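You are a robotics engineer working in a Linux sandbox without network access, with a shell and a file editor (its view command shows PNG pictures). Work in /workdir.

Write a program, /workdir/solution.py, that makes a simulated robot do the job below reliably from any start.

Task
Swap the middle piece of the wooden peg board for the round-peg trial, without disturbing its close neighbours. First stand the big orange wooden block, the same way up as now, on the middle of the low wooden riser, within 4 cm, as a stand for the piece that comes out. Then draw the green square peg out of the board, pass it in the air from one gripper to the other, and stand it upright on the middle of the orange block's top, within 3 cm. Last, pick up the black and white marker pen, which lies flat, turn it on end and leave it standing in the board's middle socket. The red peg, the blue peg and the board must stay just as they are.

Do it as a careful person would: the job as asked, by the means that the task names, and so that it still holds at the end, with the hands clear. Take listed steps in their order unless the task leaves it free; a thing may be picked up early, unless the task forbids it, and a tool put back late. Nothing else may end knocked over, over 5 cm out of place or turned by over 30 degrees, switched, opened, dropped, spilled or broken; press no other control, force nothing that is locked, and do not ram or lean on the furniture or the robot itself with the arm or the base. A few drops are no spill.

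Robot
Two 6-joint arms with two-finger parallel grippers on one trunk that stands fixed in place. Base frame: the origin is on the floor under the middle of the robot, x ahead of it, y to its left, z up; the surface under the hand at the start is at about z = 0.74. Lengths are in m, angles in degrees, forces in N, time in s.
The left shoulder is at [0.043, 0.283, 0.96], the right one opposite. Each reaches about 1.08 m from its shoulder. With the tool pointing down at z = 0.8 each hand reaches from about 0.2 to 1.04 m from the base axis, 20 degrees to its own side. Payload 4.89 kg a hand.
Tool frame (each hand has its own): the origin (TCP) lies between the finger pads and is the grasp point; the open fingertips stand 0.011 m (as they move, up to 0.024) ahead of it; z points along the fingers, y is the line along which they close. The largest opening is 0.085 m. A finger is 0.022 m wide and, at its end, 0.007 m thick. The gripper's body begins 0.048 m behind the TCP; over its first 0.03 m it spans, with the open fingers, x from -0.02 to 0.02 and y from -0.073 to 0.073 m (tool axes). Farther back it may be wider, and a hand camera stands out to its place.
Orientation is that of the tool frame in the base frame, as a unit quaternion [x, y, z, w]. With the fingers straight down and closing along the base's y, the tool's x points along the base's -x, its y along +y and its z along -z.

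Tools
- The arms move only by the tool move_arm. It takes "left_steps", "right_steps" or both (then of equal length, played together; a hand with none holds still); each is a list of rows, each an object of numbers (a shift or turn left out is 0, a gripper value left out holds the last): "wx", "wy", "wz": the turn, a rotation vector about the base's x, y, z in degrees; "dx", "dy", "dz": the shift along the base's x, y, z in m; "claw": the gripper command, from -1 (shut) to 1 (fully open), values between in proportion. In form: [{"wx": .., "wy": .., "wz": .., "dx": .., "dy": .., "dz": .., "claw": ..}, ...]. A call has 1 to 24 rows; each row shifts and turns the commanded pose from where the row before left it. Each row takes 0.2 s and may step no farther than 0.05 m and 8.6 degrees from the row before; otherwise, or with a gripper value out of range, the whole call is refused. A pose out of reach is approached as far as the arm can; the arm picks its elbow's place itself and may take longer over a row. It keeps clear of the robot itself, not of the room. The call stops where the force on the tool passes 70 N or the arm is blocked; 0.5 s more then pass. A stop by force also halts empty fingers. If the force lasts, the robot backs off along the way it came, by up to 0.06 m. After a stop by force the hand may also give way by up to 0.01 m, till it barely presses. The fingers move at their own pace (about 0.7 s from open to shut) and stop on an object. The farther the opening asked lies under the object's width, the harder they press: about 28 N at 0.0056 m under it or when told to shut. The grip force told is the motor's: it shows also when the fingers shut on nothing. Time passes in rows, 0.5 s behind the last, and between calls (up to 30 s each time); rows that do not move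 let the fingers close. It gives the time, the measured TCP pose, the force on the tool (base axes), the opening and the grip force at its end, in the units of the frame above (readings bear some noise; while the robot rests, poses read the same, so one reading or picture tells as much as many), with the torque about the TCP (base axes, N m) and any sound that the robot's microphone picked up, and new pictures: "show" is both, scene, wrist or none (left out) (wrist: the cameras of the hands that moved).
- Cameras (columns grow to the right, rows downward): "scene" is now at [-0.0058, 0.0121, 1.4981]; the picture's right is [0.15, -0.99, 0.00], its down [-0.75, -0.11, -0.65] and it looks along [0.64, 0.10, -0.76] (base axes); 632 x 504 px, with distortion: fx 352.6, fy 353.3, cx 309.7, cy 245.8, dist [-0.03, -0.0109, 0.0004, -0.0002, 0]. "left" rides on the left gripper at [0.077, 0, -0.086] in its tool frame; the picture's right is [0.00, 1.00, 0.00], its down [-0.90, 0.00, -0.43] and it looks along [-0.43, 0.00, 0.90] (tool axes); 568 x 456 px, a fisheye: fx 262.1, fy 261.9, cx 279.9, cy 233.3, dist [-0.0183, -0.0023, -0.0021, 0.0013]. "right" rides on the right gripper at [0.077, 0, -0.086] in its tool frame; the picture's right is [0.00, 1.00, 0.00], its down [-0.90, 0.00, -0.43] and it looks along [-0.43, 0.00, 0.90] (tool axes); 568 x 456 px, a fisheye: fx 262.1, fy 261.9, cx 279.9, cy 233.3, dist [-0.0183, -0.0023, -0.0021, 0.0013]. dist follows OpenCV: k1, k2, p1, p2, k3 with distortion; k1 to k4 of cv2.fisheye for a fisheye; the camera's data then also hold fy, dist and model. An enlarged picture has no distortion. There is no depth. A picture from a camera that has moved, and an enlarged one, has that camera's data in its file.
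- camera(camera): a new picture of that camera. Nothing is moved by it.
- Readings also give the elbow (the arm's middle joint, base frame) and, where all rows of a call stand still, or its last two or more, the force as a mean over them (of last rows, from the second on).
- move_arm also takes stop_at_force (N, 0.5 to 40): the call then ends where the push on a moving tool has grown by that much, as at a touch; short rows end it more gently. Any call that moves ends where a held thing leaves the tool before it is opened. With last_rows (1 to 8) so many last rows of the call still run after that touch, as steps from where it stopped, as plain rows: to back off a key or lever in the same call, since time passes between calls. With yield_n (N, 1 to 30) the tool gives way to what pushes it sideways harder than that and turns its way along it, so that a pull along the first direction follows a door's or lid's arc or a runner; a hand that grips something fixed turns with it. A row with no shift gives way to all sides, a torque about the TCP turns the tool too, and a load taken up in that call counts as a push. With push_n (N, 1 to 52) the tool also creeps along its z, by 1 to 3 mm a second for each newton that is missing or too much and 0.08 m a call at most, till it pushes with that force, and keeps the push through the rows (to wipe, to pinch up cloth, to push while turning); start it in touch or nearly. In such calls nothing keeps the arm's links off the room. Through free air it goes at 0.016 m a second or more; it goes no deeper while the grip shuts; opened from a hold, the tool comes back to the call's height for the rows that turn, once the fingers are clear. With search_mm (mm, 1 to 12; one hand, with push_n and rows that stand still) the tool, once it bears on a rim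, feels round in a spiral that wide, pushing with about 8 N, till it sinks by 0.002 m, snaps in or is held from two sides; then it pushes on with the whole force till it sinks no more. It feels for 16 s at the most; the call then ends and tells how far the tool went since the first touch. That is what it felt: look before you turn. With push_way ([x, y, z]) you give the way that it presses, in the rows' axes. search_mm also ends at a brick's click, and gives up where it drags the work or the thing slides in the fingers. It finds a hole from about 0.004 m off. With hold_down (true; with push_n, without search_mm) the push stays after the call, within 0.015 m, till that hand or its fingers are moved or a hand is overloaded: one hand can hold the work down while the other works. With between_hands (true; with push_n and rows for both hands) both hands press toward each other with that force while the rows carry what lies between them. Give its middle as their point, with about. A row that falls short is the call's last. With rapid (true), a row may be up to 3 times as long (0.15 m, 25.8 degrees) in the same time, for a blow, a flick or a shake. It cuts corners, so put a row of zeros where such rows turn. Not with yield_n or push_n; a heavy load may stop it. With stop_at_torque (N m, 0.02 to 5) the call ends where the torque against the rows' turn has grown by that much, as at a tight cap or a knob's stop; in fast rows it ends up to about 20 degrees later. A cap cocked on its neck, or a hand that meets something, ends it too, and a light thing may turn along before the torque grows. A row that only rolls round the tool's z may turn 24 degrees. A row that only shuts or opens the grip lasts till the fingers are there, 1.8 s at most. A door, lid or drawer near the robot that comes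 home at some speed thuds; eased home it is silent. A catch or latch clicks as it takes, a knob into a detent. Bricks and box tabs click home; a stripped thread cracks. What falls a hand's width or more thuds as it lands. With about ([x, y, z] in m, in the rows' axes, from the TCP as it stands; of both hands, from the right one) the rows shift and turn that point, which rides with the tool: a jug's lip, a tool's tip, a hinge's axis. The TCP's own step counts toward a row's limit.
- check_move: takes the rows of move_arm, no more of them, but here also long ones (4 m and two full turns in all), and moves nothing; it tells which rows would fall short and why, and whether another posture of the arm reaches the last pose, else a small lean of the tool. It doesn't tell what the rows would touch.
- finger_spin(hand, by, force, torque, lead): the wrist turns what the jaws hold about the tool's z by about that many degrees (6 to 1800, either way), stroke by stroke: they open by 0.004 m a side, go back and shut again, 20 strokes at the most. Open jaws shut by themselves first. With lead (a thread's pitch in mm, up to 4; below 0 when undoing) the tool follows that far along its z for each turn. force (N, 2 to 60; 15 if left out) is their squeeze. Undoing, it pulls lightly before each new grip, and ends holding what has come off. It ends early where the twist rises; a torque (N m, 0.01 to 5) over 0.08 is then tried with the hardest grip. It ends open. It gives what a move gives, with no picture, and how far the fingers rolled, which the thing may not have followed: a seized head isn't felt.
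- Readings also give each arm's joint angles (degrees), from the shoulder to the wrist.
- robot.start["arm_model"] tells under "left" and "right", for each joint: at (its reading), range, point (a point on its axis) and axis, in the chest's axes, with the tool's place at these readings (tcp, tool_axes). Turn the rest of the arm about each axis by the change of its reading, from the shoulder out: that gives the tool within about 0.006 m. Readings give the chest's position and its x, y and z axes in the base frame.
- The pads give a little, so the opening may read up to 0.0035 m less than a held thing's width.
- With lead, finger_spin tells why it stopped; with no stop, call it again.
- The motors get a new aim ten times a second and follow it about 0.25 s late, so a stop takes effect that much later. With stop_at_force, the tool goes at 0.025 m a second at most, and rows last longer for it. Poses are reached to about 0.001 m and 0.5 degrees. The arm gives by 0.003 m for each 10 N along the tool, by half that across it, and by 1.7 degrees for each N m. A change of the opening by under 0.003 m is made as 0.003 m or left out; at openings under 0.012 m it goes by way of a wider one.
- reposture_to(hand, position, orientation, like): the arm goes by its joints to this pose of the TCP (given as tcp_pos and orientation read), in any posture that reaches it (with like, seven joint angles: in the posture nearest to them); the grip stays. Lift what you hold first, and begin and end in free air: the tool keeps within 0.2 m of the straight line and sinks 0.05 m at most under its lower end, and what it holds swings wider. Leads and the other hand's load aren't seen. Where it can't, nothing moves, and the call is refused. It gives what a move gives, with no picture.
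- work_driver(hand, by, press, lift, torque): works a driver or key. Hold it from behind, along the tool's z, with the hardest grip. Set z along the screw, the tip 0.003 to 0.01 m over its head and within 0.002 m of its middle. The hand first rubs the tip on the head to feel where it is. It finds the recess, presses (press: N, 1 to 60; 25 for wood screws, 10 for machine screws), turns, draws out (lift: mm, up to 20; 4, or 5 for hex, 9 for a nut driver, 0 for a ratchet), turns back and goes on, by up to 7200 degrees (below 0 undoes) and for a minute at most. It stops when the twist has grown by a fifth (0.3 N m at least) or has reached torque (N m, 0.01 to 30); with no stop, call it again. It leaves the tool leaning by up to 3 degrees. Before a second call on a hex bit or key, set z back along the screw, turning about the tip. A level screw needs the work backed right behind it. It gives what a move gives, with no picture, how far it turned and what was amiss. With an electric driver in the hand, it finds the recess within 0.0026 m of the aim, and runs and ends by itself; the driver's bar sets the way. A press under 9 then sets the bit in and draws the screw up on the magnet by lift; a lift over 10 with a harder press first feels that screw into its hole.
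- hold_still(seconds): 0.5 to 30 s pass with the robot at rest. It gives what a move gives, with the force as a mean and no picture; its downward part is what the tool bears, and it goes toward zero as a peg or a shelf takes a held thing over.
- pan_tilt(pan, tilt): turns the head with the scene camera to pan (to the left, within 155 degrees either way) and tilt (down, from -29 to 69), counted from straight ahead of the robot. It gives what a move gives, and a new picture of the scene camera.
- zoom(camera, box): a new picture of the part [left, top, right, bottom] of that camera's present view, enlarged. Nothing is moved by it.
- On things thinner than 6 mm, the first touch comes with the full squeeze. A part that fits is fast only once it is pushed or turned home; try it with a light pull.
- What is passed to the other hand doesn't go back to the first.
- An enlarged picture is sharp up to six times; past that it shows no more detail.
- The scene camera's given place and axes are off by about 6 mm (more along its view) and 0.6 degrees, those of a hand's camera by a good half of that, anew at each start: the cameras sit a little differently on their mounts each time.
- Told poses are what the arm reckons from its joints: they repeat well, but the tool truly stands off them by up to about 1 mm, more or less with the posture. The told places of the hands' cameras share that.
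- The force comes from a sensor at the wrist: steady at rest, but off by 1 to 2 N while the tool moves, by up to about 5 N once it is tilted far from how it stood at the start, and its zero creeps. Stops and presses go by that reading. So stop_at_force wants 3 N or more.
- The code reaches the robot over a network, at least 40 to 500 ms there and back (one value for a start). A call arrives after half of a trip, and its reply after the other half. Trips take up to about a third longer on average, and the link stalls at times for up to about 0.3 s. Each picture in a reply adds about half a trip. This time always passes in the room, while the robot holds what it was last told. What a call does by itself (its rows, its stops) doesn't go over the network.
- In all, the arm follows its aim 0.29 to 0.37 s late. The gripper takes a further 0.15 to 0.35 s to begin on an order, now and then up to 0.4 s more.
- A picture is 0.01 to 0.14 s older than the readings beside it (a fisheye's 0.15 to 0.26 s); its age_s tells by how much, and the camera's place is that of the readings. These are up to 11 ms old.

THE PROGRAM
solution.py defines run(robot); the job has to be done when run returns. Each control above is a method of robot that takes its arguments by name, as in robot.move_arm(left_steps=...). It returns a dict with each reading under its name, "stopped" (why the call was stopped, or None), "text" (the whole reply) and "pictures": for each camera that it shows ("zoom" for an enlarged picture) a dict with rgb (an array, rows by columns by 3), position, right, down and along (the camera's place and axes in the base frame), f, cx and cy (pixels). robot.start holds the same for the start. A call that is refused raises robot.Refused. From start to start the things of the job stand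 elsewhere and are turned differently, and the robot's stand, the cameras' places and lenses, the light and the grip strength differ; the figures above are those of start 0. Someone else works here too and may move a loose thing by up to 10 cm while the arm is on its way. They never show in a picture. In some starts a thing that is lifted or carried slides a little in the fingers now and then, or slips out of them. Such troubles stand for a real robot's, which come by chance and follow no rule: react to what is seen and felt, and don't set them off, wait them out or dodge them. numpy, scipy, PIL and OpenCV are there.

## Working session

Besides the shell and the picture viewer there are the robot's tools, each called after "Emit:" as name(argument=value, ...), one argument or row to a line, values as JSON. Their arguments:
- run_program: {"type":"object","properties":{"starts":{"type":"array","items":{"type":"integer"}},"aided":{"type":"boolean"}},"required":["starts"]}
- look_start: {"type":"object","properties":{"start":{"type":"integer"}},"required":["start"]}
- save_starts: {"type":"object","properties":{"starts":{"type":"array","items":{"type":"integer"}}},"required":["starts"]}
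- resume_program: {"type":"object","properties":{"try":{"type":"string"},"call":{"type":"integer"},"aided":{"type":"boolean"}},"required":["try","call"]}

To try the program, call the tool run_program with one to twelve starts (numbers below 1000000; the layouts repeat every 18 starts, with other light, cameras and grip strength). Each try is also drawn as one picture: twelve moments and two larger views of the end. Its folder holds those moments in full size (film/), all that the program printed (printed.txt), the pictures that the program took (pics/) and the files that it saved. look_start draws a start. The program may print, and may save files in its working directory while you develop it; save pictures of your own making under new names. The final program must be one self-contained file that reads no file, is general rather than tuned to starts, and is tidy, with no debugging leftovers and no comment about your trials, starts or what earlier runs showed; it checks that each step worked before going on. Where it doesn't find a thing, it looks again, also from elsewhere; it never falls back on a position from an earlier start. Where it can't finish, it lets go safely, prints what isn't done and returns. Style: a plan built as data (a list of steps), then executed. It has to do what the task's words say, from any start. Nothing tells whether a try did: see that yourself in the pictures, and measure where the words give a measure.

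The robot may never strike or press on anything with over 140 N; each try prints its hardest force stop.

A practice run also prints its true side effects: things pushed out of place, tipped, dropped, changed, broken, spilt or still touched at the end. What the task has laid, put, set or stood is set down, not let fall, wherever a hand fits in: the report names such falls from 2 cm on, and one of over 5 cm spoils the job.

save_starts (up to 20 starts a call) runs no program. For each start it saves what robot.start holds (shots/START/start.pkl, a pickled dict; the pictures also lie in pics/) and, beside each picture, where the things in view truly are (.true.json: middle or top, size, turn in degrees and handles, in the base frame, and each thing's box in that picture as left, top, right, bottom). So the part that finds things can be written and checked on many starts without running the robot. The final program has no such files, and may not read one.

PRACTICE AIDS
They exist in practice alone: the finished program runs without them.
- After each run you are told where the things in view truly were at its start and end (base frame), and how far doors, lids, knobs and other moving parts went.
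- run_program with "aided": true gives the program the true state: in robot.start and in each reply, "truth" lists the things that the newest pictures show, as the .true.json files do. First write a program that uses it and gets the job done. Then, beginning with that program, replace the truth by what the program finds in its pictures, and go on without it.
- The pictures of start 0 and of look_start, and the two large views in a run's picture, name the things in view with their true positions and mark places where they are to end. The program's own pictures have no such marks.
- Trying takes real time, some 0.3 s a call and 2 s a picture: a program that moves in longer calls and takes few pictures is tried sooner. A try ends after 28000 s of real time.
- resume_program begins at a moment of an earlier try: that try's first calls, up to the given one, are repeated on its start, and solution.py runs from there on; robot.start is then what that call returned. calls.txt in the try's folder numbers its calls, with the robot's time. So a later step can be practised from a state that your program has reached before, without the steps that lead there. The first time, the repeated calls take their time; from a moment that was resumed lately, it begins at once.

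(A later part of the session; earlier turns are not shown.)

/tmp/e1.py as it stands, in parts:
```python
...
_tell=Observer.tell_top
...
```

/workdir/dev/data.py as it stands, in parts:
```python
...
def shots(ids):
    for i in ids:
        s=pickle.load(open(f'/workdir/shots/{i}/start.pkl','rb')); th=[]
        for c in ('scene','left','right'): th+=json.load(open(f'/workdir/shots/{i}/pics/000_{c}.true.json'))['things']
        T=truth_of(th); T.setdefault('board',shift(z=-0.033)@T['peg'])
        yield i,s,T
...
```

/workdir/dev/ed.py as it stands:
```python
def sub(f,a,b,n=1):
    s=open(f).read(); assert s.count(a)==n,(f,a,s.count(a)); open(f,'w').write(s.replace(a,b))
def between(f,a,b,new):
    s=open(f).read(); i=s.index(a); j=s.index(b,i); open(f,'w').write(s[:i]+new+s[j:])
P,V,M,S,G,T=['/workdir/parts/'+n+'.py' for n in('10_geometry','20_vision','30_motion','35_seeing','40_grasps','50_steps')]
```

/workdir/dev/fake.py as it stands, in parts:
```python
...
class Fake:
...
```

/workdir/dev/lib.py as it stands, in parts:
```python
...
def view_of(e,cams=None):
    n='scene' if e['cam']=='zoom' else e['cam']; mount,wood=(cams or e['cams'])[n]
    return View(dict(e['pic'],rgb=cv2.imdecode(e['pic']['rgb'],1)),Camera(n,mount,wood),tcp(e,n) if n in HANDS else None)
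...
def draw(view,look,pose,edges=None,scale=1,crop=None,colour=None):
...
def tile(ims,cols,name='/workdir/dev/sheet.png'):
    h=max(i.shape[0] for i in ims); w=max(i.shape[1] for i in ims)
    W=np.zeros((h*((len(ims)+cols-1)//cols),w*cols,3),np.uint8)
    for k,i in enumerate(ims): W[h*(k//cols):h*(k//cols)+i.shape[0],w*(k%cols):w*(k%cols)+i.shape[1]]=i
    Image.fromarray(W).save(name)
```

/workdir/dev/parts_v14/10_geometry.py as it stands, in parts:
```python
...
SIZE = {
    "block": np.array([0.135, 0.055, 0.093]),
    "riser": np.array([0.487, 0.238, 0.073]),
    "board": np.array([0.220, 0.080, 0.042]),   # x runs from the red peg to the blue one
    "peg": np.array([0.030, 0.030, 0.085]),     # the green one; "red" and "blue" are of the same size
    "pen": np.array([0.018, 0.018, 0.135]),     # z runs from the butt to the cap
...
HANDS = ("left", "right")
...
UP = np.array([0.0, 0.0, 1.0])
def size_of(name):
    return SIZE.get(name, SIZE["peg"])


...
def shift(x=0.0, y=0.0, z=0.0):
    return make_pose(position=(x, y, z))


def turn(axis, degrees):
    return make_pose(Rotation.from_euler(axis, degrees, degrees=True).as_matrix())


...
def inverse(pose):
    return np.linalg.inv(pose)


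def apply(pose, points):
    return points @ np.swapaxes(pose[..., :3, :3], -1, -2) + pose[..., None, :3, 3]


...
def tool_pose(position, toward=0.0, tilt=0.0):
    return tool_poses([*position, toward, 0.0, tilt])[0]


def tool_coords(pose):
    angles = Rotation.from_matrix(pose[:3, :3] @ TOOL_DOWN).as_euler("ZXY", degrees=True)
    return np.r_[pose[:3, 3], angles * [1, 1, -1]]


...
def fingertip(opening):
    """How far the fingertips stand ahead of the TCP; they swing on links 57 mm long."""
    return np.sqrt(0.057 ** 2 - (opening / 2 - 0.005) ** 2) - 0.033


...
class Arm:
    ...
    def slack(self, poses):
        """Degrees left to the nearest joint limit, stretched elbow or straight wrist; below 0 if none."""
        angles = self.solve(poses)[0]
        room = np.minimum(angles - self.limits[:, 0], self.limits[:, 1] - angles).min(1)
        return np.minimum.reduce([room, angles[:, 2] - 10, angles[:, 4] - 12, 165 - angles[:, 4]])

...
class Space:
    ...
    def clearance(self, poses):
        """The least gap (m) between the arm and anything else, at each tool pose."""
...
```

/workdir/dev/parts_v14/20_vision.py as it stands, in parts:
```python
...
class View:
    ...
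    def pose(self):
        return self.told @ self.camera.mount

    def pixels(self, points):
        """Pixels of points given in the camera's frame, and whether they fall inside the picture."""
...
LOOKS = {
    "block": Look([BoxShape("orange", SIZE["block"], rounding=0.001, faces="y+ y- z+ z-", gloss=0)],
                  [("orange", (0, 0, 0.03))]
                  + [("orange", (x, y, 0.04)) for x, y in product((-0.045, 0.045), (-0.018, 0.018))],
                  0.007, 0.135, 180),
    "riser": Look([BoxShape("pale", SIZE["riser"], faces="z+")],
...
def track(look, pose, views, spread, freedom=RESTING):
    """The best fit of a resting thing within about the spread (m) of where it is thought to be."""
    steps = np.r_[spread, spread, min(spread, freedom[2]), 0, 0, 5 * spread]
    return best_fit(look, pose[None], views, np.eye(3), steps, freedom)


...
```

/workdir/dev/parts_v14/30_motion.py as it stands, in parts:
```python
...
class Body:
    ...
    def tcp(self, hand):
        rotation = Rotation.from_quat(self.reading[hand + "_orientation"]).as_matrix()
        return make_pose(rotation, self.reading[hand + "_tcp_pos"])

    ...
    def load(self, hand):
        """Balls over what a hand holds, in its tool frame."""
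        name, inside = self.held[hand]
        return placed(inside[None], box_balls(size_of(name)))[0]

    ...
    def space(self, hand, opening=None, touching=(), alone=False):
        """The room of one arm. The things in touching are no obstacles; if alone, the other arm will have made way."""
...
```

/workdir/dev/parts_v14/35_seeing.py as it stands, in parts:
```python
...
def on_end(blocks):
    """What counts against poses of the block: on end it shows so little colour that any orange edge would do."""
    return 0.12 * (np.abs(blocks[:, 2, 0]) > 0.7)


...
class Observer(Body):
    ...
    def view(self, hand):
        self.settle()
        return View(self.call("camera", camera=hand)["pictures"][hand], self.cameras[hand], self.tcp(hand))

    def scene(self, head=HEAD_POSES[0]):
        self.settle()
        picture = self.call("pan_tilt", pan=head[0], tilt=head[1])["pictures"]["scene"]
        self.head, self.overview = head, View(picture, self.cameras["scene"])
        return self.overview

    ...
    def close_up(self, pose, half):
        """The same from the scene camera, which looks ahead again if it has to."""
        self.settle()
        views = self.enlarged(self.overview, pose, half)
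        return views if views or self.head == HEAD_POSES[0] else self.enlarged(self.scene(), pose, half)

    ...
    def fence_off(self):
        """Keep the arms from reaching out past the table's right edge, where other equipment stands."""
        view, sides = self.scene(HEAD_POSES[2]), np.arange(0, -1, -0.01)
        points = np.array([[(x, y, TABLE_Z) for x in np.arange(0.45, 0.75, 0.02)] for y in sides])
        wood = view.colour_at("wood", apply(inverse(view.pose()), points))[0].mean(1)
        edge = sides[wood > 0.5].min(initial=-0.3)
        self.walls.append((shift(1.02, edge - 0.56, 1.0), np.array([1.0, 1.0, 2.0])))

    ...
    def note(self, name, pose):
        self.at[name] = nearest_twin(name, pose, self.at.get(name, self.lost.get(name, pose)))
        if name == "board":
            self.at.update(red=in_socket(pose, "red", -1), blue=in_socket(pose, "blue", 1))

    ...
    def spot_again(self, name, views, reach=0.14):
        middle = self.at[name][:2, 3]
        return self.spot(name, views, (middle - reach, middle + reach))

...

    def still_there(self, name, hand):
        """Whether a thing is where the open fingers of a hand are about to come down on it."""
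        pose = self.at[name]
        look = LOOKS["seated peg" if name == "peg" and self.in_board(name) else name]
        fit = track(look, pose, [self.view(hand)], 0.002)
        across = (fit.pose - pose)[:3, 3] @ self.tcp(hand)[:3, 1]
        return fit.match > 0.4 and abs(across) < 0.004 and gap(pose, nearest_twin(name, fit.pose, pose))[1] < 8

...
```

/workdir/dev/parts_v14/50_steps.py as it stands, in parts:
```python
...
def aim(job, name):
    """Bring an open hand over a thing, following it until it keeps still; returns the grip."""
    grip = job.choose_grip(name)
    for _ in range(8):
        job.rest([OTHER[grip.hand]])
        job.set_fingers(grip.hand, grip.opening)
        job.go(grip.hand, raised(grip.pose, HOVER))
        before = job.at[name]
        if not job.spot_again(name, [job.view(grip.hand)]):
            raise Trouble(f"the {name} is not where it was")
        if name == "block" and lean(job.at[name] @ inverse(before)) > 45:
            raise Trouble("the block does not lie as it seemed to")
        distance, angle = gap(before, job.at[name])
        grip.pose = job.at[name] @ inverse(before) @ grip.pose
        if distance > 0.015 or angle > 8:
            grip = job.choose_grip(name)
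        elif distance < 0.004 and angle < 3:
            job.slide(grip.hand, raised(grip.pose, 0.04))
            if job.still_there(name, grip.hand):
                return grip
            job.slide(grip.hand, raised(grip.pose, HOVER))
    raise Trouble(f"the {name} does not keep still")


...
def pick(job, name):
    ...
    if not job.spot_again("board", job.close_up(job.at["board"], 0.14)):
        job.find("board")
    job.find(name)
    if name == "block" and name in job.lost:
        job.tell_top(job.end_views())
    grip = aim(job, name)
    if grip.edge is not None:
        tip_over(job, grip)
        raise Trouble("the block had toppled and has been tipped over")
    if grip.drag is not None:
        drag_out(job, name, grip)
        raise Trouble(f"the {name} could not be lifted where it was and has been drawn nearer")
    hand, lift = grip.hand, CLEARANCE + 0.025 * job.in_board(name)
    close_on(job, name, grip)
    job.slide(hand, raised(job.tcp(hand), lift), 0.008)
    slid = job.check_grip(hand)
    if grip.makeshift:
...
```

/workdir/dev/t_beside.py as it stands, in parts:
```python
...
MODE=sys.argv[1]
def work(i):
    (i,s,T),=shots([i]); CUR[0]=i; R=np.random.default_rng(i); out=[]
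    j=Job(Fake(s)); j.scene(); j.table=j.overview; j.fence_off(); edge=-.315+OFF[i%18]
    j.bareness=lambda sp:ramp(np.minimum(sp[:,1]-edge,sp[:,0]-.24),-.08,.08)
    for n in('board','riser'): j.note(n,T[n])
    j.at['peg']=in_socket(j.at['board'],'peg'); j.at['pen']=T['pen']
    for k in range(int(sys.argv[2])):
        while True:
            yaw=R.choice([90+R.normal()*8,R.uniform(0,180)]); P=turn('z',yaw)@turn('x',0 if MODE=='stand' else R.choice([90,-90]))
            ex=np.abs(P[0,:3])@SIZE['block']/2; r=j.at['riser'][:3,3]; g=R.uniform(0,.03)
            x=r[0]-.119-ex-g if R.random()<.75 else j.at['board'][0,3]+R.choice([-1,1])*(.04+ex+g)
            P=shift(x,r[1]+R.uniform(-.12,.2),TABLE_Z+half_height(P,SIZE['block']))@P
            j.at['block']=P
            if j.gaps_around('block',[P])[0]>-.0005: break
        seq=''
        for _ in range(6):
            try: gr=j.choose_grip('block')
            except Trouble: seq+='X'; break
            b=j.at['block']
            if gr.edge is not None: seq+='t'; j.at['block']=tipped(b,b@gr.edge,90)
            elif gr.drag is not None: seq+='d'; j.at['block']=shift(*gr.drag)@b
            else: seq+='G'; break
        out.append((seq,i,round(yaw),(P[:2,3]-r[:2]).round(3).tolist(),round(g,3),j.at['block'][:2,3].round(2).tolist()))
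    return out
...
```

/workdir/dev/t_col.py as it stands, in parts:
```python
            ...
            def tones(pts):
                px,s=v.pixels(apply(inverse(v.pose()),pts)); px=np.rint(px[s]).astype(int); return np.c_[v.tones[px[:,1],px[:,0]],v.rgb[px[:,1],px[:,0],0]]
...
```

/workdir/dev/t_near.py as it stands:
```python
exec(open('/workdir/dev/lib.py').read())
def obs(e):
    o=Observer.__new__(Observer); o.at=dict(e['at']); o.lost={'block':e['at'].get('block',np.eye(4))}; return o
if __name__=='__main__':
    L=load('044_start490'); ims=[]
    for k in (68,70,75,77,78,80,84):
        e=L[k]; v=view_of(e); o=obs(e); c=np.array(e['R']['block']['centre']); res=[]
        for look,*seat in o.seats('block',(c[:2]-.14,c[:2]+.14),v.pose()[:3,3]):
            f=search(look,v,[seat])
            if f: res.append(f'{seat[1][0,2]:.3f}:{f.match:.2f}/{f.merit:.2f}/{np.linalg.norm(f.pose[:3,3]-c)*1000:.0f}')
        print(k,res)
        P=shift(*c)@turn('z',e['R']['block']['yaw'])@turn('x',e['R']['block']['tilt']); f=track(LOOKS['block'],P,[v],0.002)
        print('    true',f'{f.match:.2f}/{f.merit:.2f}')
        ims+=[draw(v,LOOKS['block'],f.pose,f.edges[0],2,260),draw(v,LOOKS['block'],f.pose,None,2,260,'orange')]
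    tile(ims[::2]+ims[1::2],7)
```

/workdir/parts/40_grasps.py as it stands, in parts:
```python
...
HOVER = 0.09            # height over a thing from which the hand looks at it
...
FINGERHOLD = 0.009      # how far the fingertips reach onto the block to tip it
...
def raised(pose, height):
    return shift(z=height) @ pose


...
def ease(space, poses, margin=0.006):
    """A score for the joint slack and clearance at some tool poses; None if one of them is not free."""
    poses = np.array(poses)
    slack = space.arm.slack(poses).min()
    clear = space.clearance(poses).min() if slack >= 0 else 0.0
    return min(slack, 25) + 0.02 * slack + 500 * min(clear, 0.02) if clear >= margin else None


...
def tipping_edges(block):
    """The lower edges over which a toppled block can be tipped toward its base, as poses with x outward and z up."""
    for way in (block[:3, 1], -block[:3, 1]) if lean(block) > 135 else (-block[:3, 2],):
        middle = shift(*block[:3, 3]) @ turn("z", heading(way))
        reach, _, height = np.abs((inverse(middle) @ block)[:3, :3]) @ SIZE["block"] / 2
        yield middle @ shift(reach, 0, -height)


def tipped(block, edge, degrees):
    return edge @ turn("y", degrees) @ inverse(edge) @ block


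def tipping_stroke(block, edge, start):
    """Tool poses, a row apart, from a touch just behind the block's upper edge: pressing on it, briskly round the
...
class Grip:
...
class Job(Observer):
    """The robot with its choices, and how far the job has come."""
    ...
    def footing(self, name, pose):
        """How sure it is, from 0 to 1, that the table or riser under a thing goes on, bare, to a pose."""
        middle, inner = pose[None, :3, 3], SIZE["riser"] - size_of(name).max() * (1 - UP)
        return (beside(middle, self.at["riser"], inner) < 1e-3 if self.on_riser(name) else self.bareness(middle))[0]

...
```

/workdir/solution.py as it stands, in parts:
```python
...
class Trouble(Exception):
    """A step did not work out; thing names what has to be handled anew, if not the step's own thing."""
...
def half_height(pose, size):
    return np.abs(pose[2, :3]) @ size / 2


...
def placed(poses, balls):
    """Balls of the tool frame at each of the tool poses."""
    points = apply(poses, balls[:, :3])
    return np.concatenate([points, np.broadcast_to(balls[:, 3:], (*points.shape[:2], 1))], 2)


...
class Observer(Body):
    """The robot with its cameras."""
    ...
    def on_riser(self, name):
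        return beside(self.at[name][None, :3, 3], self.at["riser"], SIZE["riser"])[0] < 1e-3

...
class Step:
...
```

Emit:
run_program(
  starts=[494,495,496,497,498,499],
  aided=true,
)

```text
start 494: the program ran to its end; ended at 864 s after 479 calls; force stops 0; side effects: none; picture: runs/049_start494/film.png
truly, at the start (base frame, m): wooden block middle [0.439, 0.293, 0.786], turned 13.0 degrees; wooden riser top [0.996, 0.101, 0.813], turned -90.0 degrees; green square peg middle [0.68, 0.24, 0.794], turned -90.0 degrees; marker pen middle [0.441, 0.595, 0.749], turned 90.0 degrees; middle peg socket top [0.68, 0.24, 0.752], turned -90.0 degrees; red square peg middle [0.68, 0.31, 0.794], turned -90.0 degrees; blue square peg middle [0.68, 0.17, 0.794], turned -90.0 degrees; peg board middle [0.68, 0.24, 0.761], turned -90.0 degrees; thin hex key middle [0.575, 0.69, 0.741], turned 97.0 degrees
truly, at the end (base frame, m): wooden block middle [0.996, 0.1, 0.859], turned -40.0 degrees; wooden riser top [0.996, 0.101, 0.813], turned -90.0 degrees; green square peg middle [0.68, 0.24, 0.794], turned -90.0 degrees; marker pen middle [0.441, 0.595, 0.749], turned 90.0 degrees; middle peg socket top [0.68, 0.24, 0.752], turned -90.0 degrees; red square peg middle [0.68, 0.31, 0.794], turned -90.0 degrees; blue square peg middle [0.68, 0.17, 0.794], turned -90.0 degrees; wooden riser middle [0.996, 0.101, 0.776], turned -90.0 degrees; peg board middle [0.68, 0.24, 0.761], turned -90.0 degrees

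start 495: the program ran to its end; ended at 532 s after 318 calls; force stops 0; side effects: block tipped; block was dropped, not set down; picture: runs/049_start495/film.png
truly, at the start (base frame, m): wooden block middle [0.465, -0.16, 0.786], turned -102.0 degrees; wooden riser top [0.874, -0.288, 0.813], turned -90.0 degrees; green square peg middle [0.558, -0.15, 0.794], turned -90.0 degrees; marker pen middle [0.448, 0.261, 0.749], turned -128.0 degrees; middle peg socket top [0.558, -0.15, 0.752], turned -90.0 degrees; red square peg middle [0.558, -0.08, 0.794], turned -90.0 degrees; blue square peg middle [0.558, -0.22, 0.794], turned -90.0 degrees; peg board middle [0.558, -0.15, 0.761], turned -90.0 degrees; wooden riser middle [0.874, -0.288, 0.776], turned -90.0 degrees
truly, at the end (base frame, m): wooden block middle [0.5, -0.376, 0.807], turned -45.0 degrees; wooden riser top [0.874, -0.288, 0.813], turned -90.0 degrees; green square peg middle [0.558, -0.15, 0.794], turned -90.0 degrees; marker pen middle [0.448, 0.261, 0.749], turned -128.0 degrees; middle peg socket top [0.558, -0.15, 0.752], turned -90.0 degrees; red square peg middle [0.558, -0.08, 0.794], turned -90.0 degrees; blue square peg middle [0.558, -0.22, 0.794], turned -90.0 degrees; thin hex key middle [0.525, 0.49, 0.741], turned 97.0 degrees; wooden cube middle [0.61, 0.81, 0.765], turned -78.0 degrees
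truly, parts that move: socket screw turns from 0 (shut) to 270 (open) degrees: 0 at the start, 0 to 0 on the way, 0 at the end

start 496: the program ran to its end; ended at 924 s after 435 calls; force stops 0; side effects: none; picture: runs/049_start496/film.png
truly, at the start (base frame, m): wooden block middle [0.384, -0.201, 0.786], turned -87.0 degrees; wooden riser top [0.946, -0.247, 0.813], turned -90.0 degrees; green square peg middle [0.63, -0.109, 0.794], turned -90.0 degrees; marker pen middle [0.348, 0.295, 0.749], turned 70.0 degrees; middle peg socket top [0.63, -0.109, 0.752], turned -90.0 degrees; red square peg middle [0.63, -0.039, 0.794], turned -90.0 degrees; blue square peg middle [0.63, -0.179, 0.794], turned -90.0 degrees; peg board middle [0.63, -0.109, 0.761], turned -90.0 degrees
truly, at the end (base frame, m): wooden block middle [0.948, -0.248, 0.859], turned -30.0 degrees; green square peg middle [0.63, -0.109, 0.794], turned -90.0 degrees; marker pen middle [0.348, 0.295, 0.749], turned 70.0 degrees; middle peg socket top [0.63, -0.109, 0.752], turned -90.0 degrees; red square peg middle [0.63, -0.039, 0.794], turned -90.0 degrees; blue square peg middle [0.63, -0.179, 0.794], turned -90.0 degrees; wooden riser middle [0.946, -0.247, 0.776], turned -90.0 degrees; peg board middle [0.63, -0.109, 0.761], turned -90.0 degrees

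start 497: the program ran to its end; ended at 255 s after 149 calls; force stops 0; side effects: none; picture: runs/049_start497/film.png
truly, at the start (base frame, m): wooden block middle [0.382, -0.145, 0.786], turned -55.0 degrees; wooden riser top [0.896, -0.22, 0.813], turned -90.0 degrees; green square peg middle [0.58, -0.082, 0.794], turned -90.0 degrees; marker pen middle [0.291, 0.241, 0.749], turned 177.0 degrees; middle peg socket top [0.58, -0.082, 0.752], turned -90.0 degrees; red square peg middle [0.58, -0.012, 0.794], turned -90.0 degrees; blue square peg middle [0.58, -0.152, 0.794], turned -90.0 degrees; loose 5 mm hex key middle [0.725, 0.221, 0.742], turned -65.0 degrees; peg board middle [0.58, -0.082, 0.761], turned -90.0 degrees; 4 mm hex key middle [0.828, 0.243, 0.749], turned -101.0 degrees; dark hex key middle [0.666, 0.353, 0.741], turned 15.0 degrees; 6 mm hex key middle [0.832, 0.244, 0.749], turned -101.0 degrees; 7 mm hex key middle [0.835, 0.251, 0.746], turned -101.0 degrees; hex key holder middle [0.874, 0.26, 0.755], turned -101.0 degrees; 8 mm hex key middle [0.843, 0.261, 0.746], turned -101.0 degrees; wooden riser middle [0.896, -0.22, 0.776], turned -90.0 degrees
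truly, at the end (base frame, m): wooden block middle [0.896, -0.22, 0.859], turned -50.0 degrees; wooden riser top [0.896, -0.22, 0.813], turned -90.0 degrees; green square peg middle [0.58, -0.082, 0.794], turned -90.0 degrees; marker pen middle [0.291, 0.241, 0.749], turned 177.0 degrees; middle peg socket top [0.58, -0.082, 0.752], turned -90.0 degrees; red square peg middle [0.58, -0.012, 0.794], turned -90.0 degrees; blue square peg middle [0.58, -0.152, 0.794], turned -90.0 degrees; wooden riser middle [0.896, -0.22, 0.776], turned -90.0 degrees; thin hex key middle [0.475, 0.44, 0.741], turned 97.0 degrees; wooden cube middle [0.56, 0.76, 0.765], turned -78.0 degrees; peg board middle [0.58, -0.082, 0.761], turned -90.0 degrees
truly, parts that move: socket screw turns from 0 (shut) to 270 (open) degrees: 0 at the start, 0 to 0 on the way, 0 at the end

start 498: the program ran to its end; ended at 787 s after 363 calls; force stops 0; side effects: none; picture: runs/049_start498/film.png
truly, at the start (base frame, m): wooden block middle [0.389, 0.275, 0.786], turned 13.0 degrees; wooden riser top [0.946, 0.083, 0.813], turned -90.0 degrees; green square peg middle [0.63, 0.222, 0.794], turned -90.0 degrees; marker pen middle [0.501, 0.393, 0.749], turned -126.0 degrees; middle peg socket top [0.63, 0.222, 0.752], turned -90.0 degrees; red square peg middle [0.63, 0.292, 0.794], turned -90.0 degrees; blue square peg middle [0.63, 0.152, 0.794], turned -90.0 degrees; peg board middle [0.63, 0.222, 0.761], turned -90.0 degrees; thin hex key middle [0.525, 0.69, 0.741], turned 97.0 degrees
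truly, at the end (base frame, m): wooden block middle [0.946, 0.082, 0.859], turned 119.0 degrees; wooden riser top [0.946, 0.083, 0.813], turned -90.0 degrees; green square peg middle [0.63, 0.222, 0.794], turned -90.0 degrees; marker pen middle [0.501, 0.393, 0.749], turned -126.0 degrees; middle peg socket top [0.63, 0.222, 0.752], turned -90.0 degrees; red square peg middle [0.63, 0.292, 0.794], turned -90.0 degrees; blue square peg middle [0.63, 0.152, 0.794], turned -90.0 degrees; wooden riser middle [0.946, 0.083, 0.776], turned -90.0 degrees; peg board middle [0.63, 0.222, 0.761], turned -90.0 degrees

start 499: the program ran to its end; ended at 951 s after 487 calls; force stops 0; side effects: block tipped; picture: runs/049_start499/film.png
truly, at the start (base frame, m): wooden block middle [0.345, -0.042, 0.786], turned 94.0 degrees; wooden riser top [0.996, -0.096, 0.813], turned -90.0 degrees; green square peg middle [0.68, 0.042, 0.794], turned -90.0 degrees; marker pen middle [0.556, 0.454, 0.749], turned 12.0 degrees; middle peg socket top [0.68, 0.042, 0.752], turned -90.0 degrees; red square peg middle [0.68, 0.112, 0.794], turned -90.0 degrees; blue square peg middle [0.68, -0.028, 0.794], turned -90.0 degrees; peg board middle [0.68, 0.042, 0.761], turned -90.0 degrees; thin hex key middle [0.575, 0.54, 0.741], turned 97.0 degrees; wooden riser middle [0.996, -0.096, 0.776], turned -90.0 degrees; dark hex key middle [0.766, 0.453, 0.741], turned 15.0 degrees
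truly, at the end (base frame, m): wooden block middle [0.963, -0.088, 0.84], turned -26.0 degrees; wooden riser top [0.996, -0.096, 0.813], turned -90.0 degrees; green square peg middle [0.68, 0.042, 0.794], turned -90.0 degrees; marker pen middle [0.556, 0.454, 0.749], turned 12.0 degrees; middle peg socket top [0.68, 0.042, 0.752], turned -90.0 degrees; red square peg middle [0.68, 0.112, 0.794], turned -90.0 degrees; blue square peg middle [0.68, -0.028, 0.794], turned -90.0 degrees; thin hex key middle [0.575, 0.54, 0.741], turned 97.0 degrees
```

```bash
cd /workdir; for s in 494 495 496 497 498 499; do echo "== $s"; grep -E '^(DROP|IS|pick up|stand the|Not|Trace)' runs/049_start$s/printed.txt | grep -v 'on purpose' | sed -e 's/pick up the orange block: //; s/stand the block on the middle of the riser: //; s/the block could not be lifted where it was and has been drawn nearer/drag/; s/the block had toppled and has been tipped over/tip/; s/ err .*//' | cut -c1-60 | uniq -c | sed 's/^ *1 //; s/^ *//' | tr '\n' '|' | cut -c1-1300; echo; done
```

```text
== 494
the block slipped out of the left hand|IS [0.555, 0.033, 0.786] 56.0 0|DROP at -0.013 of 0.037 z 0.893 hd -82|IS [0.796, 0.024, 0.767] -68.0 90|drag|IS [0.647, -0.016, 0.767] -68.0 90|tip|IS [0.7, 0.006, 0.786] -68.0 0|DROP at -0.013 of 0.060 z 0.894 hd -58|IS [0.763, -0.05, 0.767] -96.0 90|drag|IS [0.654, -0.08, 0.767] -102.0 90|tip|IS [0.711, -0.092, 0.786] -103.0 0|DROP at -0.014 of 0.055 z 0.892 hd -64|IS [0.733, -0.062, 0.767] -92.0 90|drag|IS [0.579, -0.062, 0.767] -93.0 90|tip|IS [0.634, -0.066, 0.786] -94.0 0|the block slipped out of the left hand|IS [0.657, -0.07, 0.786] -92.0 0|the block slipped out of the left hand|IS [0.681, -0.053, 0.786] -86.0 0|

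== 495
DROP at -0.017 of 0.073 z 0.891 hd -16|IS [0.634, -0.299, 0.807] 90.0 90|drag|IS [0.5, -0.376, 0.807] -45.0 90|the block is not where it was|IS [0.5, -0.376, 0.807] -45.0 90|the block is not where it was|IS [0.5, -0.376, 0.807] -45.0 90|the block is not where it was|IS [0.5, -0.376, 0.807] -45.0 90|the block is not where it was|IS [0.5, -0.376, 0.807] -45.0 90|the block is not where it was|IS [0.5, -0.376, 0.807] -45.0 90|the block is not where it was|IS [0.5, -0.376, 0.807] -45.0 90|the block is not where it was|IS [0.5, -0.376, 0.807] -45.0 90|the block is not where it was|IS [0.5, -0.376, 0.807] -45.0 90|the block is not where it was|IS [0.5, -0.376, 0.807] -45.0 90|the block is not where it was|IS [0.5, -0.376, 0.807] -45.0 90|the block is not where it was|IS [0.5, -0.376, 0.807] -45.0 90|the block is not where it was|IS [0.5, -0.376, 0.807] -45.0 90|the block is not where it was|IS [0.5, -0.376, 0.807] -45.0 90|the block is not where it was|IS [0.5, -0.376, 0.807] -45.0 90|the block is not where it was|Not done: pick up the orange block; stand the block on the m|

== 496
DROP at -0.047 of 0.068 z 0.892 hd 138|IS [0.702, -0.395, 0.767] -47.0 90|drag|IS [0.592, -0.366, 0.767] -57.0 90|drag|IS [0.526, -0.328, 0.767] -62.0 90|drag|IS [0.604, -0.337, 0.767] -62.0 90|drag|IS [0.451, -0.338, 0.767] -63.0 90|tip|IS [0.501, -0.312, 0.786] -63.0 0|DROP at -0.047 of 0.073 z 0.892 hd 150|IS [0.686, -0.427, 0.767] -92.0 90|drag|IS [0.588, -0.369, 0.767] -92.0 90|drag|IS [0.443, -0.409, 0.767] -91.0 90|tip|IS [0.501, -0.41, 0.786] -95.0 0|DROP at -0.038 of 0.053 z 0.892 hd 115|IS [0.68, -0.378, 0.767] -51.0 90|drag|IS [0.536, -0.34, 0.767] -50.0 90|tip|IS [0.58, -0.302, 0.786] -51.0 0|

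== 497
DROP at 0.004 of 0.071 z 0.893 hd 145|IS [0.787, -0.282, 0.859] -37.0 0|

== 498
DROP at -0.039 of 0.048 z 0.892 hd 110|IS [0.689, -0.021, 0.767] 101.0 90|drag|IS [0.555, -0.099, 0.767] 102.0 90|tip|IS [0.611, -0.087, 0.786] 101.0 0|DROP at -0.034 of 0.060 z 0.892 hd 123|IS [0.718, -0.079, 0.767] 97.0 90|drag|IS [0.62, -0.021, 0.767] 98.0 90|tip|IS [0.675, -0.013, 0.786] 99.0 0|DROP at -0.012 of 0.044 z 0.892 hd 105|IS [0.734, -0.013, 0.767] 128.0 90|drag|IS [0.658, -0.148, 0.767] 127.0 90|tip|IS [0.705, -0.115, 0.786] 128.0 0|

== 499
DROP at -0.011 of 0.032 z 0.893 hd -87|IS [0.799, -0.155, 0.767] -67.0 90|drag|IS [0.69, -0.264, 0.767] -66.0 90|tip|IS [0.743, -0.242, 0.786] -66.0 0|DROP at -0.028 of 0.069 z 0.893 hd -43|IS [0.764, -0.256, 0.767] -77.0 90|drag|IS [0.709, -0.312, 0.767] -79.0 90|tip|IS [0.765, -0.3, 0.786] -79.0 0|the block slipped out of the right hand|IS [0.746, -0.235, 0.786] -49.0 0|DROP at 0.010 of 0.070 z 0.894 hd -4|IS [0.897, -0.083, 0.84] -5.0 90|drag|IS [0.963, -0.044, 0.84] -3.0 90|drag|IS [0.981, -0.076, 0.84] -15.0 90|drag|IS [0.951, -0.094, 0.84] -15.0 90|drag|IS [0.96, -0.128, 0.84] -21.0 90|drag|IS [0.952, -0.162, 0.84] -28.0 90|drag|IS [0.961, -0.199, 0.84] -36.0 90|drag|IS [0.962, -0.162, 0.84] -31.0 90|drag|IS [0.962, -0.124, 0.84] -28.0 90|drag|Not done: pick up the orange block; stand the block on the m|
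```

```bash
cd /workdir; cat > dev/t_end.py <<'E'
exec(open('/workdir/dev/t_near.py').read().split("if __name__")[0])
L=load('049_start495'); ks=[k for k,e in enumerate(L) if e['tag']=='pick/aim' and 'block' in e['R'] and e['R']['block']['tilt']==90]; print(ks); ims=[]
for k in (ks[0],ks[3],ks[-1]):
    e=L[k]; v=view_of(e); P=e['at']['block']; f=track(LOOKS['block'],P,[v],.002); print(k,f.match,f.merit,tool_coords(tcp(e,e['cam'])))
    top=P[:3,3]+UP*.0675; px=v.pixels(apply(inverse(v.pose()),top[None]))[0][0].astype(int); print(v.tones[px[1]-8:px[1]+8,px[0]-8:px[0]+8].mean((0,1)))
    ims+=[cv2.resize(draw(v,LOOKS['block'],P,None,1),None,fx=.7,fy=.7),cv2.resize(draw(v,LOOKS['block'],P,None,1,None,'orange'),None,fx=.7,fy=.7)]
tile(ims[::2]+ims[1::2],3)
E
rm dev/sheet.png; python3 dev/t_end.py
python3 - <<'E'
s=open('/workdir/dev/t_beside.py').read()
s=s.replace("            j.at['block']=P\n","            if MODE=='top': P[:3,3]=r+[R.uniform(-.1,.02),R.uniform(-.12,.12),.0365+.0275]\n            j.at['block']=P\n")
open('/workdir/dev/t_beside.py','w').write(s)
E
time python3 dev/t_beside.py top 4 2>&1 | tail -15
```

```text
[40, 46, 51, 56, 61, 66, 71, 76, 81, 86, 91, 96, 101, 106, 111, 116]
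40 0.85 1.8153078079223632 [  0.63  -0.3    0.99 -94.46   0.4   -0.26]
[-0.05 -0.09  0.21]
56 0.0 0.0 [ 0.55 -0.38  0.99 -4.59 -0.22  0.12]
[-0.05 -0.09  0.21]
116 0.0 0.0 [ 0.55 -0.38  0.99 -4.13 -0.11  0.23]
[-0.05 -0.09  0.21]
Counter({'dddddd': 44, 'dtG': 17, 'tG': 6, 'ddtG': 2, 'dddtG': 1, 'ddddtG': 1, 'ddtddd': 1})
('dddddd', 1, 75, [-0.086, 0.03], 0.005, [0.86, -0.3])
('dddddd', 2, 92, [-0.077, -0.107], 0.003, [0.86, -0.33])
('dddddd', 2, 92, [-0.049, 0.032], 0.005, [0.86, -0.37])
('dddddd', 3, 106, [-0.043, -0.082], 0.017, [0.85, -0.11])
('dddddd', 3, 117, [-0.064, -0.045], 0.009, [0.85, 0.2])
('dddddd', 4, 92, [-0.004, -0.078], 0.002, [0.85, -0.28])
('dddddd', 4, 77, [0.018, -0.031], 0.014, [0.84, -0.27])
('dddddd', 4, 89, [-0.037, 0.034], 0.029, [0.85, -0.29])
('dddddd', 6, 92, [-0.062, -0.02], 0.004, [0.89, -0.31])
('dddddd', 7, 161, [-0.099, 0.077], 0.007, [0.95, 0.21])
('dddddd', 7, 84, [-0.039, 0.013], 0.008, [0.95, 0.21])
('dddddd', 7, 143, [-0.026, -0.109], 0.03, [0.95, -0.06])
real	2m7.450s
user	4m3.525s
sys	0m0.344s
```

View /workdir/dev/sheet.png

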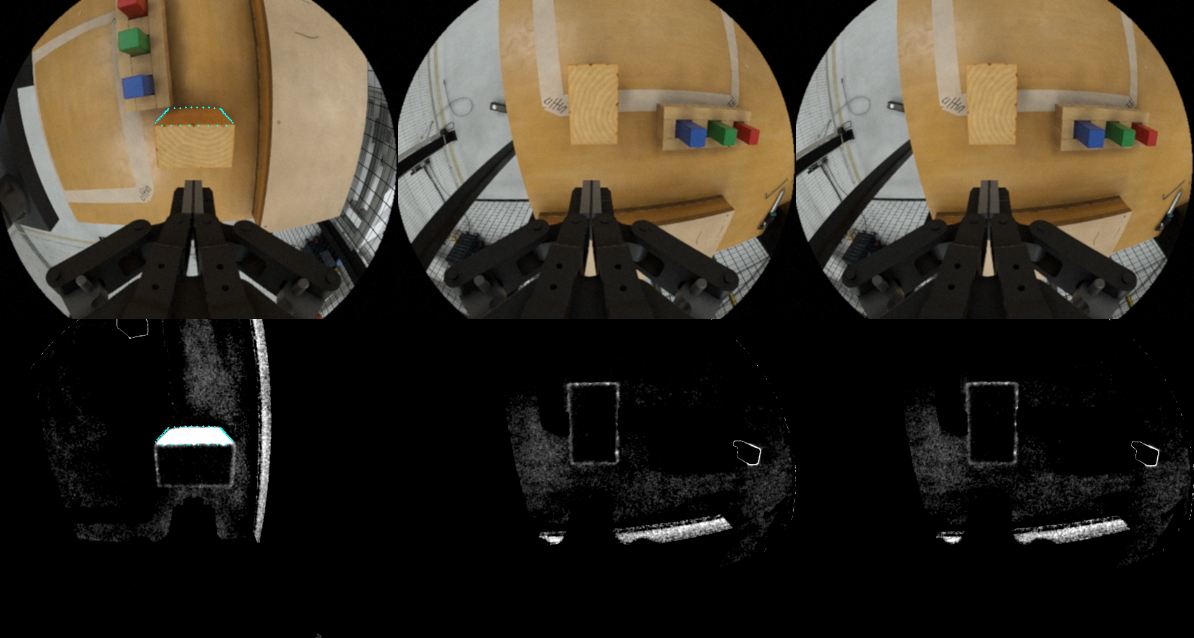

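```bash
cd /workdir; python3 - <<'E'
exec(open('dev/ed.py').read())
sub(S,'''    def still_there(self, name, hand):''','''    def views_below(self, name, hand):
        """Pictures of a thing below a hand. From right above, the block on end shows none of its colour."""
        colourless = name == "block" and on_end(self.at[name][None])[0]
        return [self.view(hand), *(self.close_up(self.at[name], 0.16) if colourless else ())]

    def still_there(self, name, hand):''')
sub(S,"fit = track(look, pose, [self.view(hand)], 0.002)\n        across","fit = track(look, pose, self.views_below(name, hand), 0.002)\n        across")
sub(T,"job.spot_again(name, [job.view(grip.hand)])","job.spot_again(name, job.views_below(name, grip.hand))")
sub(G,'''        middle, inner = pose[None, :3, 3], SIZE["riser"] - size_of(name).max() * (1 - UP)
''','''        middle, inner = pose[None, :3, 3], SIZE["riser"] - 0.07 * (1 - UP)
''')
E
time python3 dev/t_beside.py top 4 2>&1 | tail -15
```

```text
Counter({'dddddd': 30, 'dtG': 23, 'tG': 12, 'ddtG': 3, 'dddtG': 3, 'ddddtG': 1})
('dddddd', 1, 75, [-0.086, 0.03], 0.005, [0.84, -0.24])
('dddddd', 2, 92, [-0.077, -0.107], 0.003, [0.83, -0.34])
('dddddd', 2, 92, [-0.049, 0.032], 0.005, [0.82, -0.31])
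('dddddd', 3, 106, [-0.043, -0.082], 0.017, [0.81, -0.15])
('dddddd', 6, 92, [-0.062, -0.02], 0.004, [0.86, -0.34])
('dddddd', 7, 161, [-0.099, 0.077], 0.007, [0.92, 0.19])
('dddddd', 7, 84, [-0.039, 0.013], 0.008, [0.92, 0.17])
('dddddd', 7, 143, [-0.026, -0.109], 0.03, [0.92, -0.11])
('dddddd', 7, 93, [-0.04, -0.061], 0.028, [0.92, -0.14])
('dddddd', 8, 76, [-0.055, -0.094], 0.024, [0.91, 0.23])
('dddddd', 8, 101, [-0.049, -0.059], 0.006, [0.91, 0.26])
('dddddd', 8, 102, [-0.066, -0.116], 0.027, [0.92, -0.09])
real	2m12.608s
user	4m9.664s
sys	0m0.390s
```

```bash
cd /workdir; cat > dev/t_top.py <<'E'
exec(open('/workdir/dev/fake.py').read().split("if __name__")[0])
for i in (1,7):
    (i,s,T),=shots([i]); CUR[0]=i
    j=Job(Fake(s)); j.scene(); j.table=j.overview; j.fence_off()
    for n in('board','riser'): j.note(n,T[n])
    r=j.at['riser'][:3,3]; print(r)
    for dx in (-.08,-.04,0):
      for sg in (90,-90):
        b=shift(r[0]+dx,r[1],.8405)@turn('z',90)@turn('x',sg); j.at['block']=b
        for edge in tipping_edges(b):
            touch=(0.011-FINGERHOLD,0,.055+fingertip(0)); o=f'{dx} way {edge[0,0]:.0f} foot {j.footing("block",tipped(b,edge,90))}'
            for hand in HANDS:
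                st=tipping_stroke(b,edge,edge@tool_pose(touch,0 if edge[0,0]>0 else 180)); P=np.array([raised(st[0],HOVER),*st,raised(st[-1],HOVER)]); sl=j.arms[hand].slack(P)
                o+=f' | {hand} x {P[0,0,3]:.2f}..{P[-1,0,3]:.2f} slack {sl[0]:.0f} {sl[1:-1].min():.0f} {sl[-1]:.0f} clr {j.space(hand,0.,("block",),alone=True).clearance(P).min():.3f}'
            print(o)
    for z in (.87,.92,.97,1.0): print(z,[[max(x for x in np.arange(.6,1.2,.01) if j.arms['right'].slack(tool_pose((x,-.15,z),0,t)[None])[0]>0).round(2)] for t in (0,10,20,30)])
E
python3 dev/t_top.py | sed 's/np.float64//g'
```

```text
[ 0.92 -0.19  0.78]
-0.08 way -1 foot False | left x 0.79..0.71 slack -10 -10 -3 clr 0.048 | right x 0.79..0.71 slack 52 59 70 clr 0.048
-0.08 way 1 foot True | left x 0.88..0.96 slack -10 -10 -10 clr 0.023 | right x 0.88..0.96 slack 19 -10 -10 clr 0.023
-0.04 way -1 foot False | left x 0.83..0.75 slack -10 -10 -10 clr 0.024 | right x 0.83..0.75 slack 41 49 62 clr 0.024
-0.04 way 1 foot True | left x 0.92..1.00 slack -10 -10 -10 clr 0.023 | right x 0.92..1.00 slack -10 -10 -10 clr 0.023
0 way -1 foot True | left x 0.87..0.79 slack -10 -10 -10 clr 0.023 | right x 0.87..0.79 slack 27 37 53 clr 0.023
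0 way 1 foot True | left x 0.96..1.04 slack -10 -10 -10 clr 0.023 | right x 0.96..1.04 slack -10 -10 -10 clr 0.023
0.87 [[(0.92)], [(0.97)], [(1.01)], [(1.04)]]
0.92 [[(0.91)], [(0.96)], [(1.0)], [(1.04)]]
0.97 [[(0.9)], [(0.94)], [(0.99)], [(1.03)]]
1.0 [[(0.89)], [(0.93)], [(0.98)], [(1.02)]]
[1.   0.04 0.78]
-0.08 way -1 foot False | left x 0.87..0.79 slack -10 12 36 clr 0.048 | right x 0.87..0.79 slack -10 -10 20 clr 0.048
-0.08 way 1 foot True | left x 0.96..1.04 slack -10 -10 -10 clr 0.023 | right x 0.96..1.04 slack -10 -10 -10 clr 0.023
-0.04 way -1 foot False | left x 0.91..0.83 slack -10 -10 22 clr 0.023 | right x 0.91..0.83 slack -10 -10 -10 clr 0.023
-0.04 way 1 foot True | left x 1.00..1.08 slack -10 -10 -10 clr 0.023 | right x 1.00..1.08 slack -10 -10 -10 clr 0.023
0 way -1 foot True | left x 0.95..0.87 slack -10 -10 -10 clr 0.023 | right x 0.95..0.87 slack -10 -10 -10 clr 0.023
0 way 1 foot True | left x 1.04..1.12 slack -10 -10 -10 clr 0.023 | right x 1.04..1.12 slack -10 -10 -10 clr 0.023
0.87 [[(0.92)], [(0.97)], [(1.01)], [(1.04)]]
0.92 [[(0.91)], [(0.96)], [(1.0)], [(1.04)]]
0.97 [[(0.9)], [(0.94)], [(0.99)], [(1.03)]]
1.0 [[(0.89)], [(0.93)], [(0.98)], [(1.02)]]
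```

```bash
cd /workdir; python3 - <<'E'
exec(open('dev/ed.py').read())
between(G,'            touch = (0.011 - FINGERHOLD','    def ways_out','''            touch = edge @ shift(0.011 - FINGERHOLD, 0, 2 * half_height(block, SIZE["block"]))
            for hand, toward, aslant in product(HANDS, (0, 180), (0, -35, 35) if self.on_riser("block") else (0,)):
                fingers = turn("x", aslant) @ tool_pose((0, 0.007 * np.sign(aslant), fingertip(0)), toward)
                stroke = tipping_stroke(block, edge, touch @ fingers)
                poses = [raised(stroke[0], HOVER), *stroke, raised(stroke[-1], HOVER)]
                score = ease(self.space(hand, 0.0, ("block",), alone=True), poses)
                if score is not None:
                    grip = Grip(hand, stroke[0], 0.0, edge=inverse(block) @ edge)
                    yield score + 300 * min(room, 0.05) - 0.08 * toward - 0.5 * abs(aslant), grip

''')
E
grep -n "def tips" -A20 parts/40_grasps.py | tail -14; time python3 dev/t_beside.py top 4 2>&1 | head -6
cat > dev/x_ontop.txt <<'E'


PLAN=PLAN[:4]
MOST_SETBACKS=10
FAKE=[1]; _put=put; _tell=Observer.tell_top
def put(job,name):
    _put(job,name)
    if FAKE[0]==1:
        FAKE[0]=2; job.placed.discard("block"); job.lost["block"]=job.at["block"]; raise Trouble("faked")
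PLAN[3]=Step(PLAN[3].title,put,"block")
def tell_top(self,views):
    if FAKE[0]==2: FAKE[0]=0; self.at["block"]=self.at["block"]@turn("x",180); print("FAKED")
    else: _tell(self,views)
Observer.tell_top=tell_top
_find=Observer.find
def find(self,name,*a):
    try: _find(self,name,*a)
    finally:
        if name=="block" and name in self.lost: t=self.true["block"]; print("IS",t["centre"],t["yaw"],t["tilt"])
Observer.find=find
E
./build.sh dev; cat dev/x_ontop.txt >> solution.py
```

```text
242-            touch = edge @ shift(0.011 - FINGERHOLD, 0, 2 * half_height(block, SIZE["block"]))
243-            for hand, toward, aslant in product(HANDS, (0, 180), (0, -35, 35) if self.on_riser("block") else (0,)):
244-                fingers = turn("x", aslant) @ tool_pose((0, 0.007 * np.sign(aslant), fingertip(0)), toward)
245-                stroke = tipping_stroke(block, edge, touch @ fingers)
246-                poses = [raised(stroke[0], HOVER), *stroke, raised(stroke[-1], HOVER)]
247-                score = ease(self.space(hand, 0.0, ("block",), alone=True), poses)
248-                if score is not None:
249-                    grip = Grip(hand, stroke[0], 0.0, edge=inverse(block) @ edge)
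250-                    yield score + 300 * min(room, 0.05) - 0.08 * toward - 0.5 * abs(aslant), grip
251-
252-    def ways_out(self, name):
253-        """(score, shift) for the straight ways along which a thing can be drawn nearer and into the open."""
254-        thing = self.at[name]
255-        for toward, length in product(range(0, 360, 15), (0.04, 0.08, 0.12, 0.16)):
Counter({'dtG': 32, 'tG': 25, 'dddddd': 14, 'ddddtd': 1})
('dddddd', 2, 92, [-0.077, -0.107], 0.003, [0.83, -0.34])
('dddddd', 6, 92, [-0.062, -0.02], 0.004, [0.86, -0.34])
('ddddtd', 8, 76, [-0.055, -0.094], 0.024, [0.92, 0.03])
('dddddd', 8, 101, [-0.049, -0.059], 0.006, [0.91, 0.26])
('dddddd', 8, 71, [-0.073, -0.088], 0.019, [0.91, 0.25])
real	1m39.160s
user	3m7.293s
sys	0m0.300s
```

Emit:
run_program(
  starts=[502,511,517],
  aided=true,
)

```text
start 502: the program ran to its end; ended at 477 s after 222 calls; force stops 0; side effects: none; picture: runs/050_start502/film.png
truly, at the start (base frame, m): wooden block middle [0.389, 0.054, 0.786], turned 13.0 degrees; wooden riser top [0.946, -0.138, 0.813], turned -90.0 degrees; green square peg middle [0.63, 0.001, 0.794], turned -90.0 degrees; marker pen middle [0.525, 0.183, 0.749], turned 151.0 degrees; middle peg socket top [0.63, 0.001, 0.752], turned -90.0 degrees; red square peg middle [0.63, 0.071, 0.794], turned -90.0 degrees; blue square peg middle [0.63, -0.069, 0.794], turned -90.0 degrees; loose 5 mm hex key middle [0.775, 0.271, 0.742], turned -65.0 degrees; dark hex key middle [0.716, 0.403, 0.741], turned 15.0 degrees; 4 mm hex key middle [0.878, 0.293, 0.749], turned -101.0 degrees; peg board middle [0.63, 0.001, 0.761], turned -90.0 degrees; thin hex key middle [0.525, 0.49, 0.741], turned 97.0 degrees; 6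 mm hex key middle [0.882, 0.294, 0.749], turned -101.0 degrees; 7 mm hex key middle [0.885, 0.3, 0.746], turned -101.0 degrees; 8 mm hex key middle [0.893, 0.311, 0.746], turned -101.0 degrees; hex key holder middle [0.924, 0.31, 0.755], turned -101.0 degrees
truly, at the end (base frame, m): wooden block middle [0.95, -0.139, 0.859], turned 160.0 degrees; wooden riser top [0.946, -0.138, 0.813], turned -90.0 degrees; green square peg middle [0.63, 0.001, 0.794], turned -90.0 degrees; marker pen middle [0.525, 0.183, 0.749], turned 151.0 degrees; middle peg socket top [0.63, 0.001, 0.752], turned -90.0 degrees; red square peg middle [0.63, 0.071, 0.794], turned -90.0 degrees; blue square peg middle [0.63, -0.069, 0.794], turned -90.0 degrees; wooden riser middle [0.946, -0.138, 0.776], turned -90.0 degrees; thin hex key middle [0.525, 0.49, 0.741], turned 97.0 degrees; peg board middle [0.63, 0.001, 0.761], turned -90.0 degrees; wooden cube middle [0.61, 0.81, 0.765], turned -78.0 degrees
truly, parts that move: socket screw turns from 0 (shut) to 270 (open) degrees: 0 at the start, 0 to 0 on the way, 0 at the end

start 511: the program ran to its end; ended at 514 s after 260 calls; force stops 0; side effects: none; picture: runs/050_start511/film.png
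truly, at the start (base frame, m): wooden block middle [0.439, 0.232, 0.786], turned 13.0 degrees; wooden riser top [0.996, 0.04, 0.813], turned -90.0 degrees; green square peg middle [0.68, 0.179, 0.794], turned -90.0 degrees; marker pen middle [0.409, 0.489, 0.749], turned 159.0 degrees; middle peg socket top [0.68, 0.179, 0.752], turned -90.0 degrees; red square peg middle [0.68, 0.249, 0.794], turned -90.0 degrees; blue square peg middle [0.68, 0.109, 0.794], turned -90.0 degrees; thin hex key middle [0.575, 0.64, 0.741], turned 97.0 degrees; peg board middle [0.68, 0.179, 0.761], turned -90.0 degrees
truly, at the end (base frame, m): wooden block middle [0.998, 0.039, 0.859], turned 139.0 degrees; wooden riser top [0.996, 0.04, 0.813], turned -90.0 degrees; green square peg middle [0.68, 0.179, 0.794], turned -90.0 degrees; marker pen middle [0.409, 0.489, 0.749], turned 159.0 degrees; middle peg socket top [0.68, 0.179, 0.752], turned -90.0 degrees; red square peg middle [0.68, 0.249, 0.794], turned -90.0 degrees; blue square peg middle [0.68, 0.109, 0.794], turned -90.0 degrees; wooden riser middle [0.996, 0.04, 0.776], turned -90.0 degrees; peg board middle [0.68, 0.179, 0.761], turned -90.0 degrees

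start 517: the program ran to its end; ended at 623 s after 347 calls; force stops 0; side effects: none; picture: runs/050_start517/film.png
truly, at the start (base frame, m): wooden block middle [0.345, -0.042, 0.786], turned 94.0 degrees; wooden riser top [0.996, -0.096, 0.813], turned -90.0 degrees; green square peg middle [0.68, 0.042, 0.794], turned -90.0 degrees; marker pen middle [0.556, 0.454, 0.749], turned 12.0 degrees; middle peg socket top [0.68, 0.042, 0.752], turned -90.0 degrees; red square peg middle [0.68, 0.112, 0.794], turned -90.0 degrees; blue square peg middle [0.68, -0.028, 0.794], turned -90.0 degrees; thin hex key middle [0.575, 0.54, 0.741], turned 97.0 degrees; dark hex key middle [0.766, 0.454, 0.741], turned 15.0 degrees; peg board middle [0.68, 0.042, 0.761], turned -90.0 degrees; loose 5 mm hex key middle [0.825, 0.322, 0.742], turned -65.0 degrees
truly, at the end (base frame, m): wooden block middle [0.994, -0.096, 0.859], turned -150.0 degrees; green square peg middle [0.68, 0.042, 0.794], turned -90.0 degrees; marker pen middle [0.556, 0.454, 0.749], turned 12.0 degrees; middle peg socket top [0.68, 0.042, 0.752], turned -90.0 degrees; red square peg middle [0.68, 0.112, 0.794], turned -90.0 degrees; blue square peg middle [0.68, -0.028, 0.794], turned -90.0 degrees; wooden riser middle [0.996, -0.096, 0.776], turned -90.0 degrees; thin hex key middle [0.575, 0.54, 0.741], turned 97.0 degrees; peg board middle [0.68, 0.042, 0.761], turned -90.0 degrees
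```

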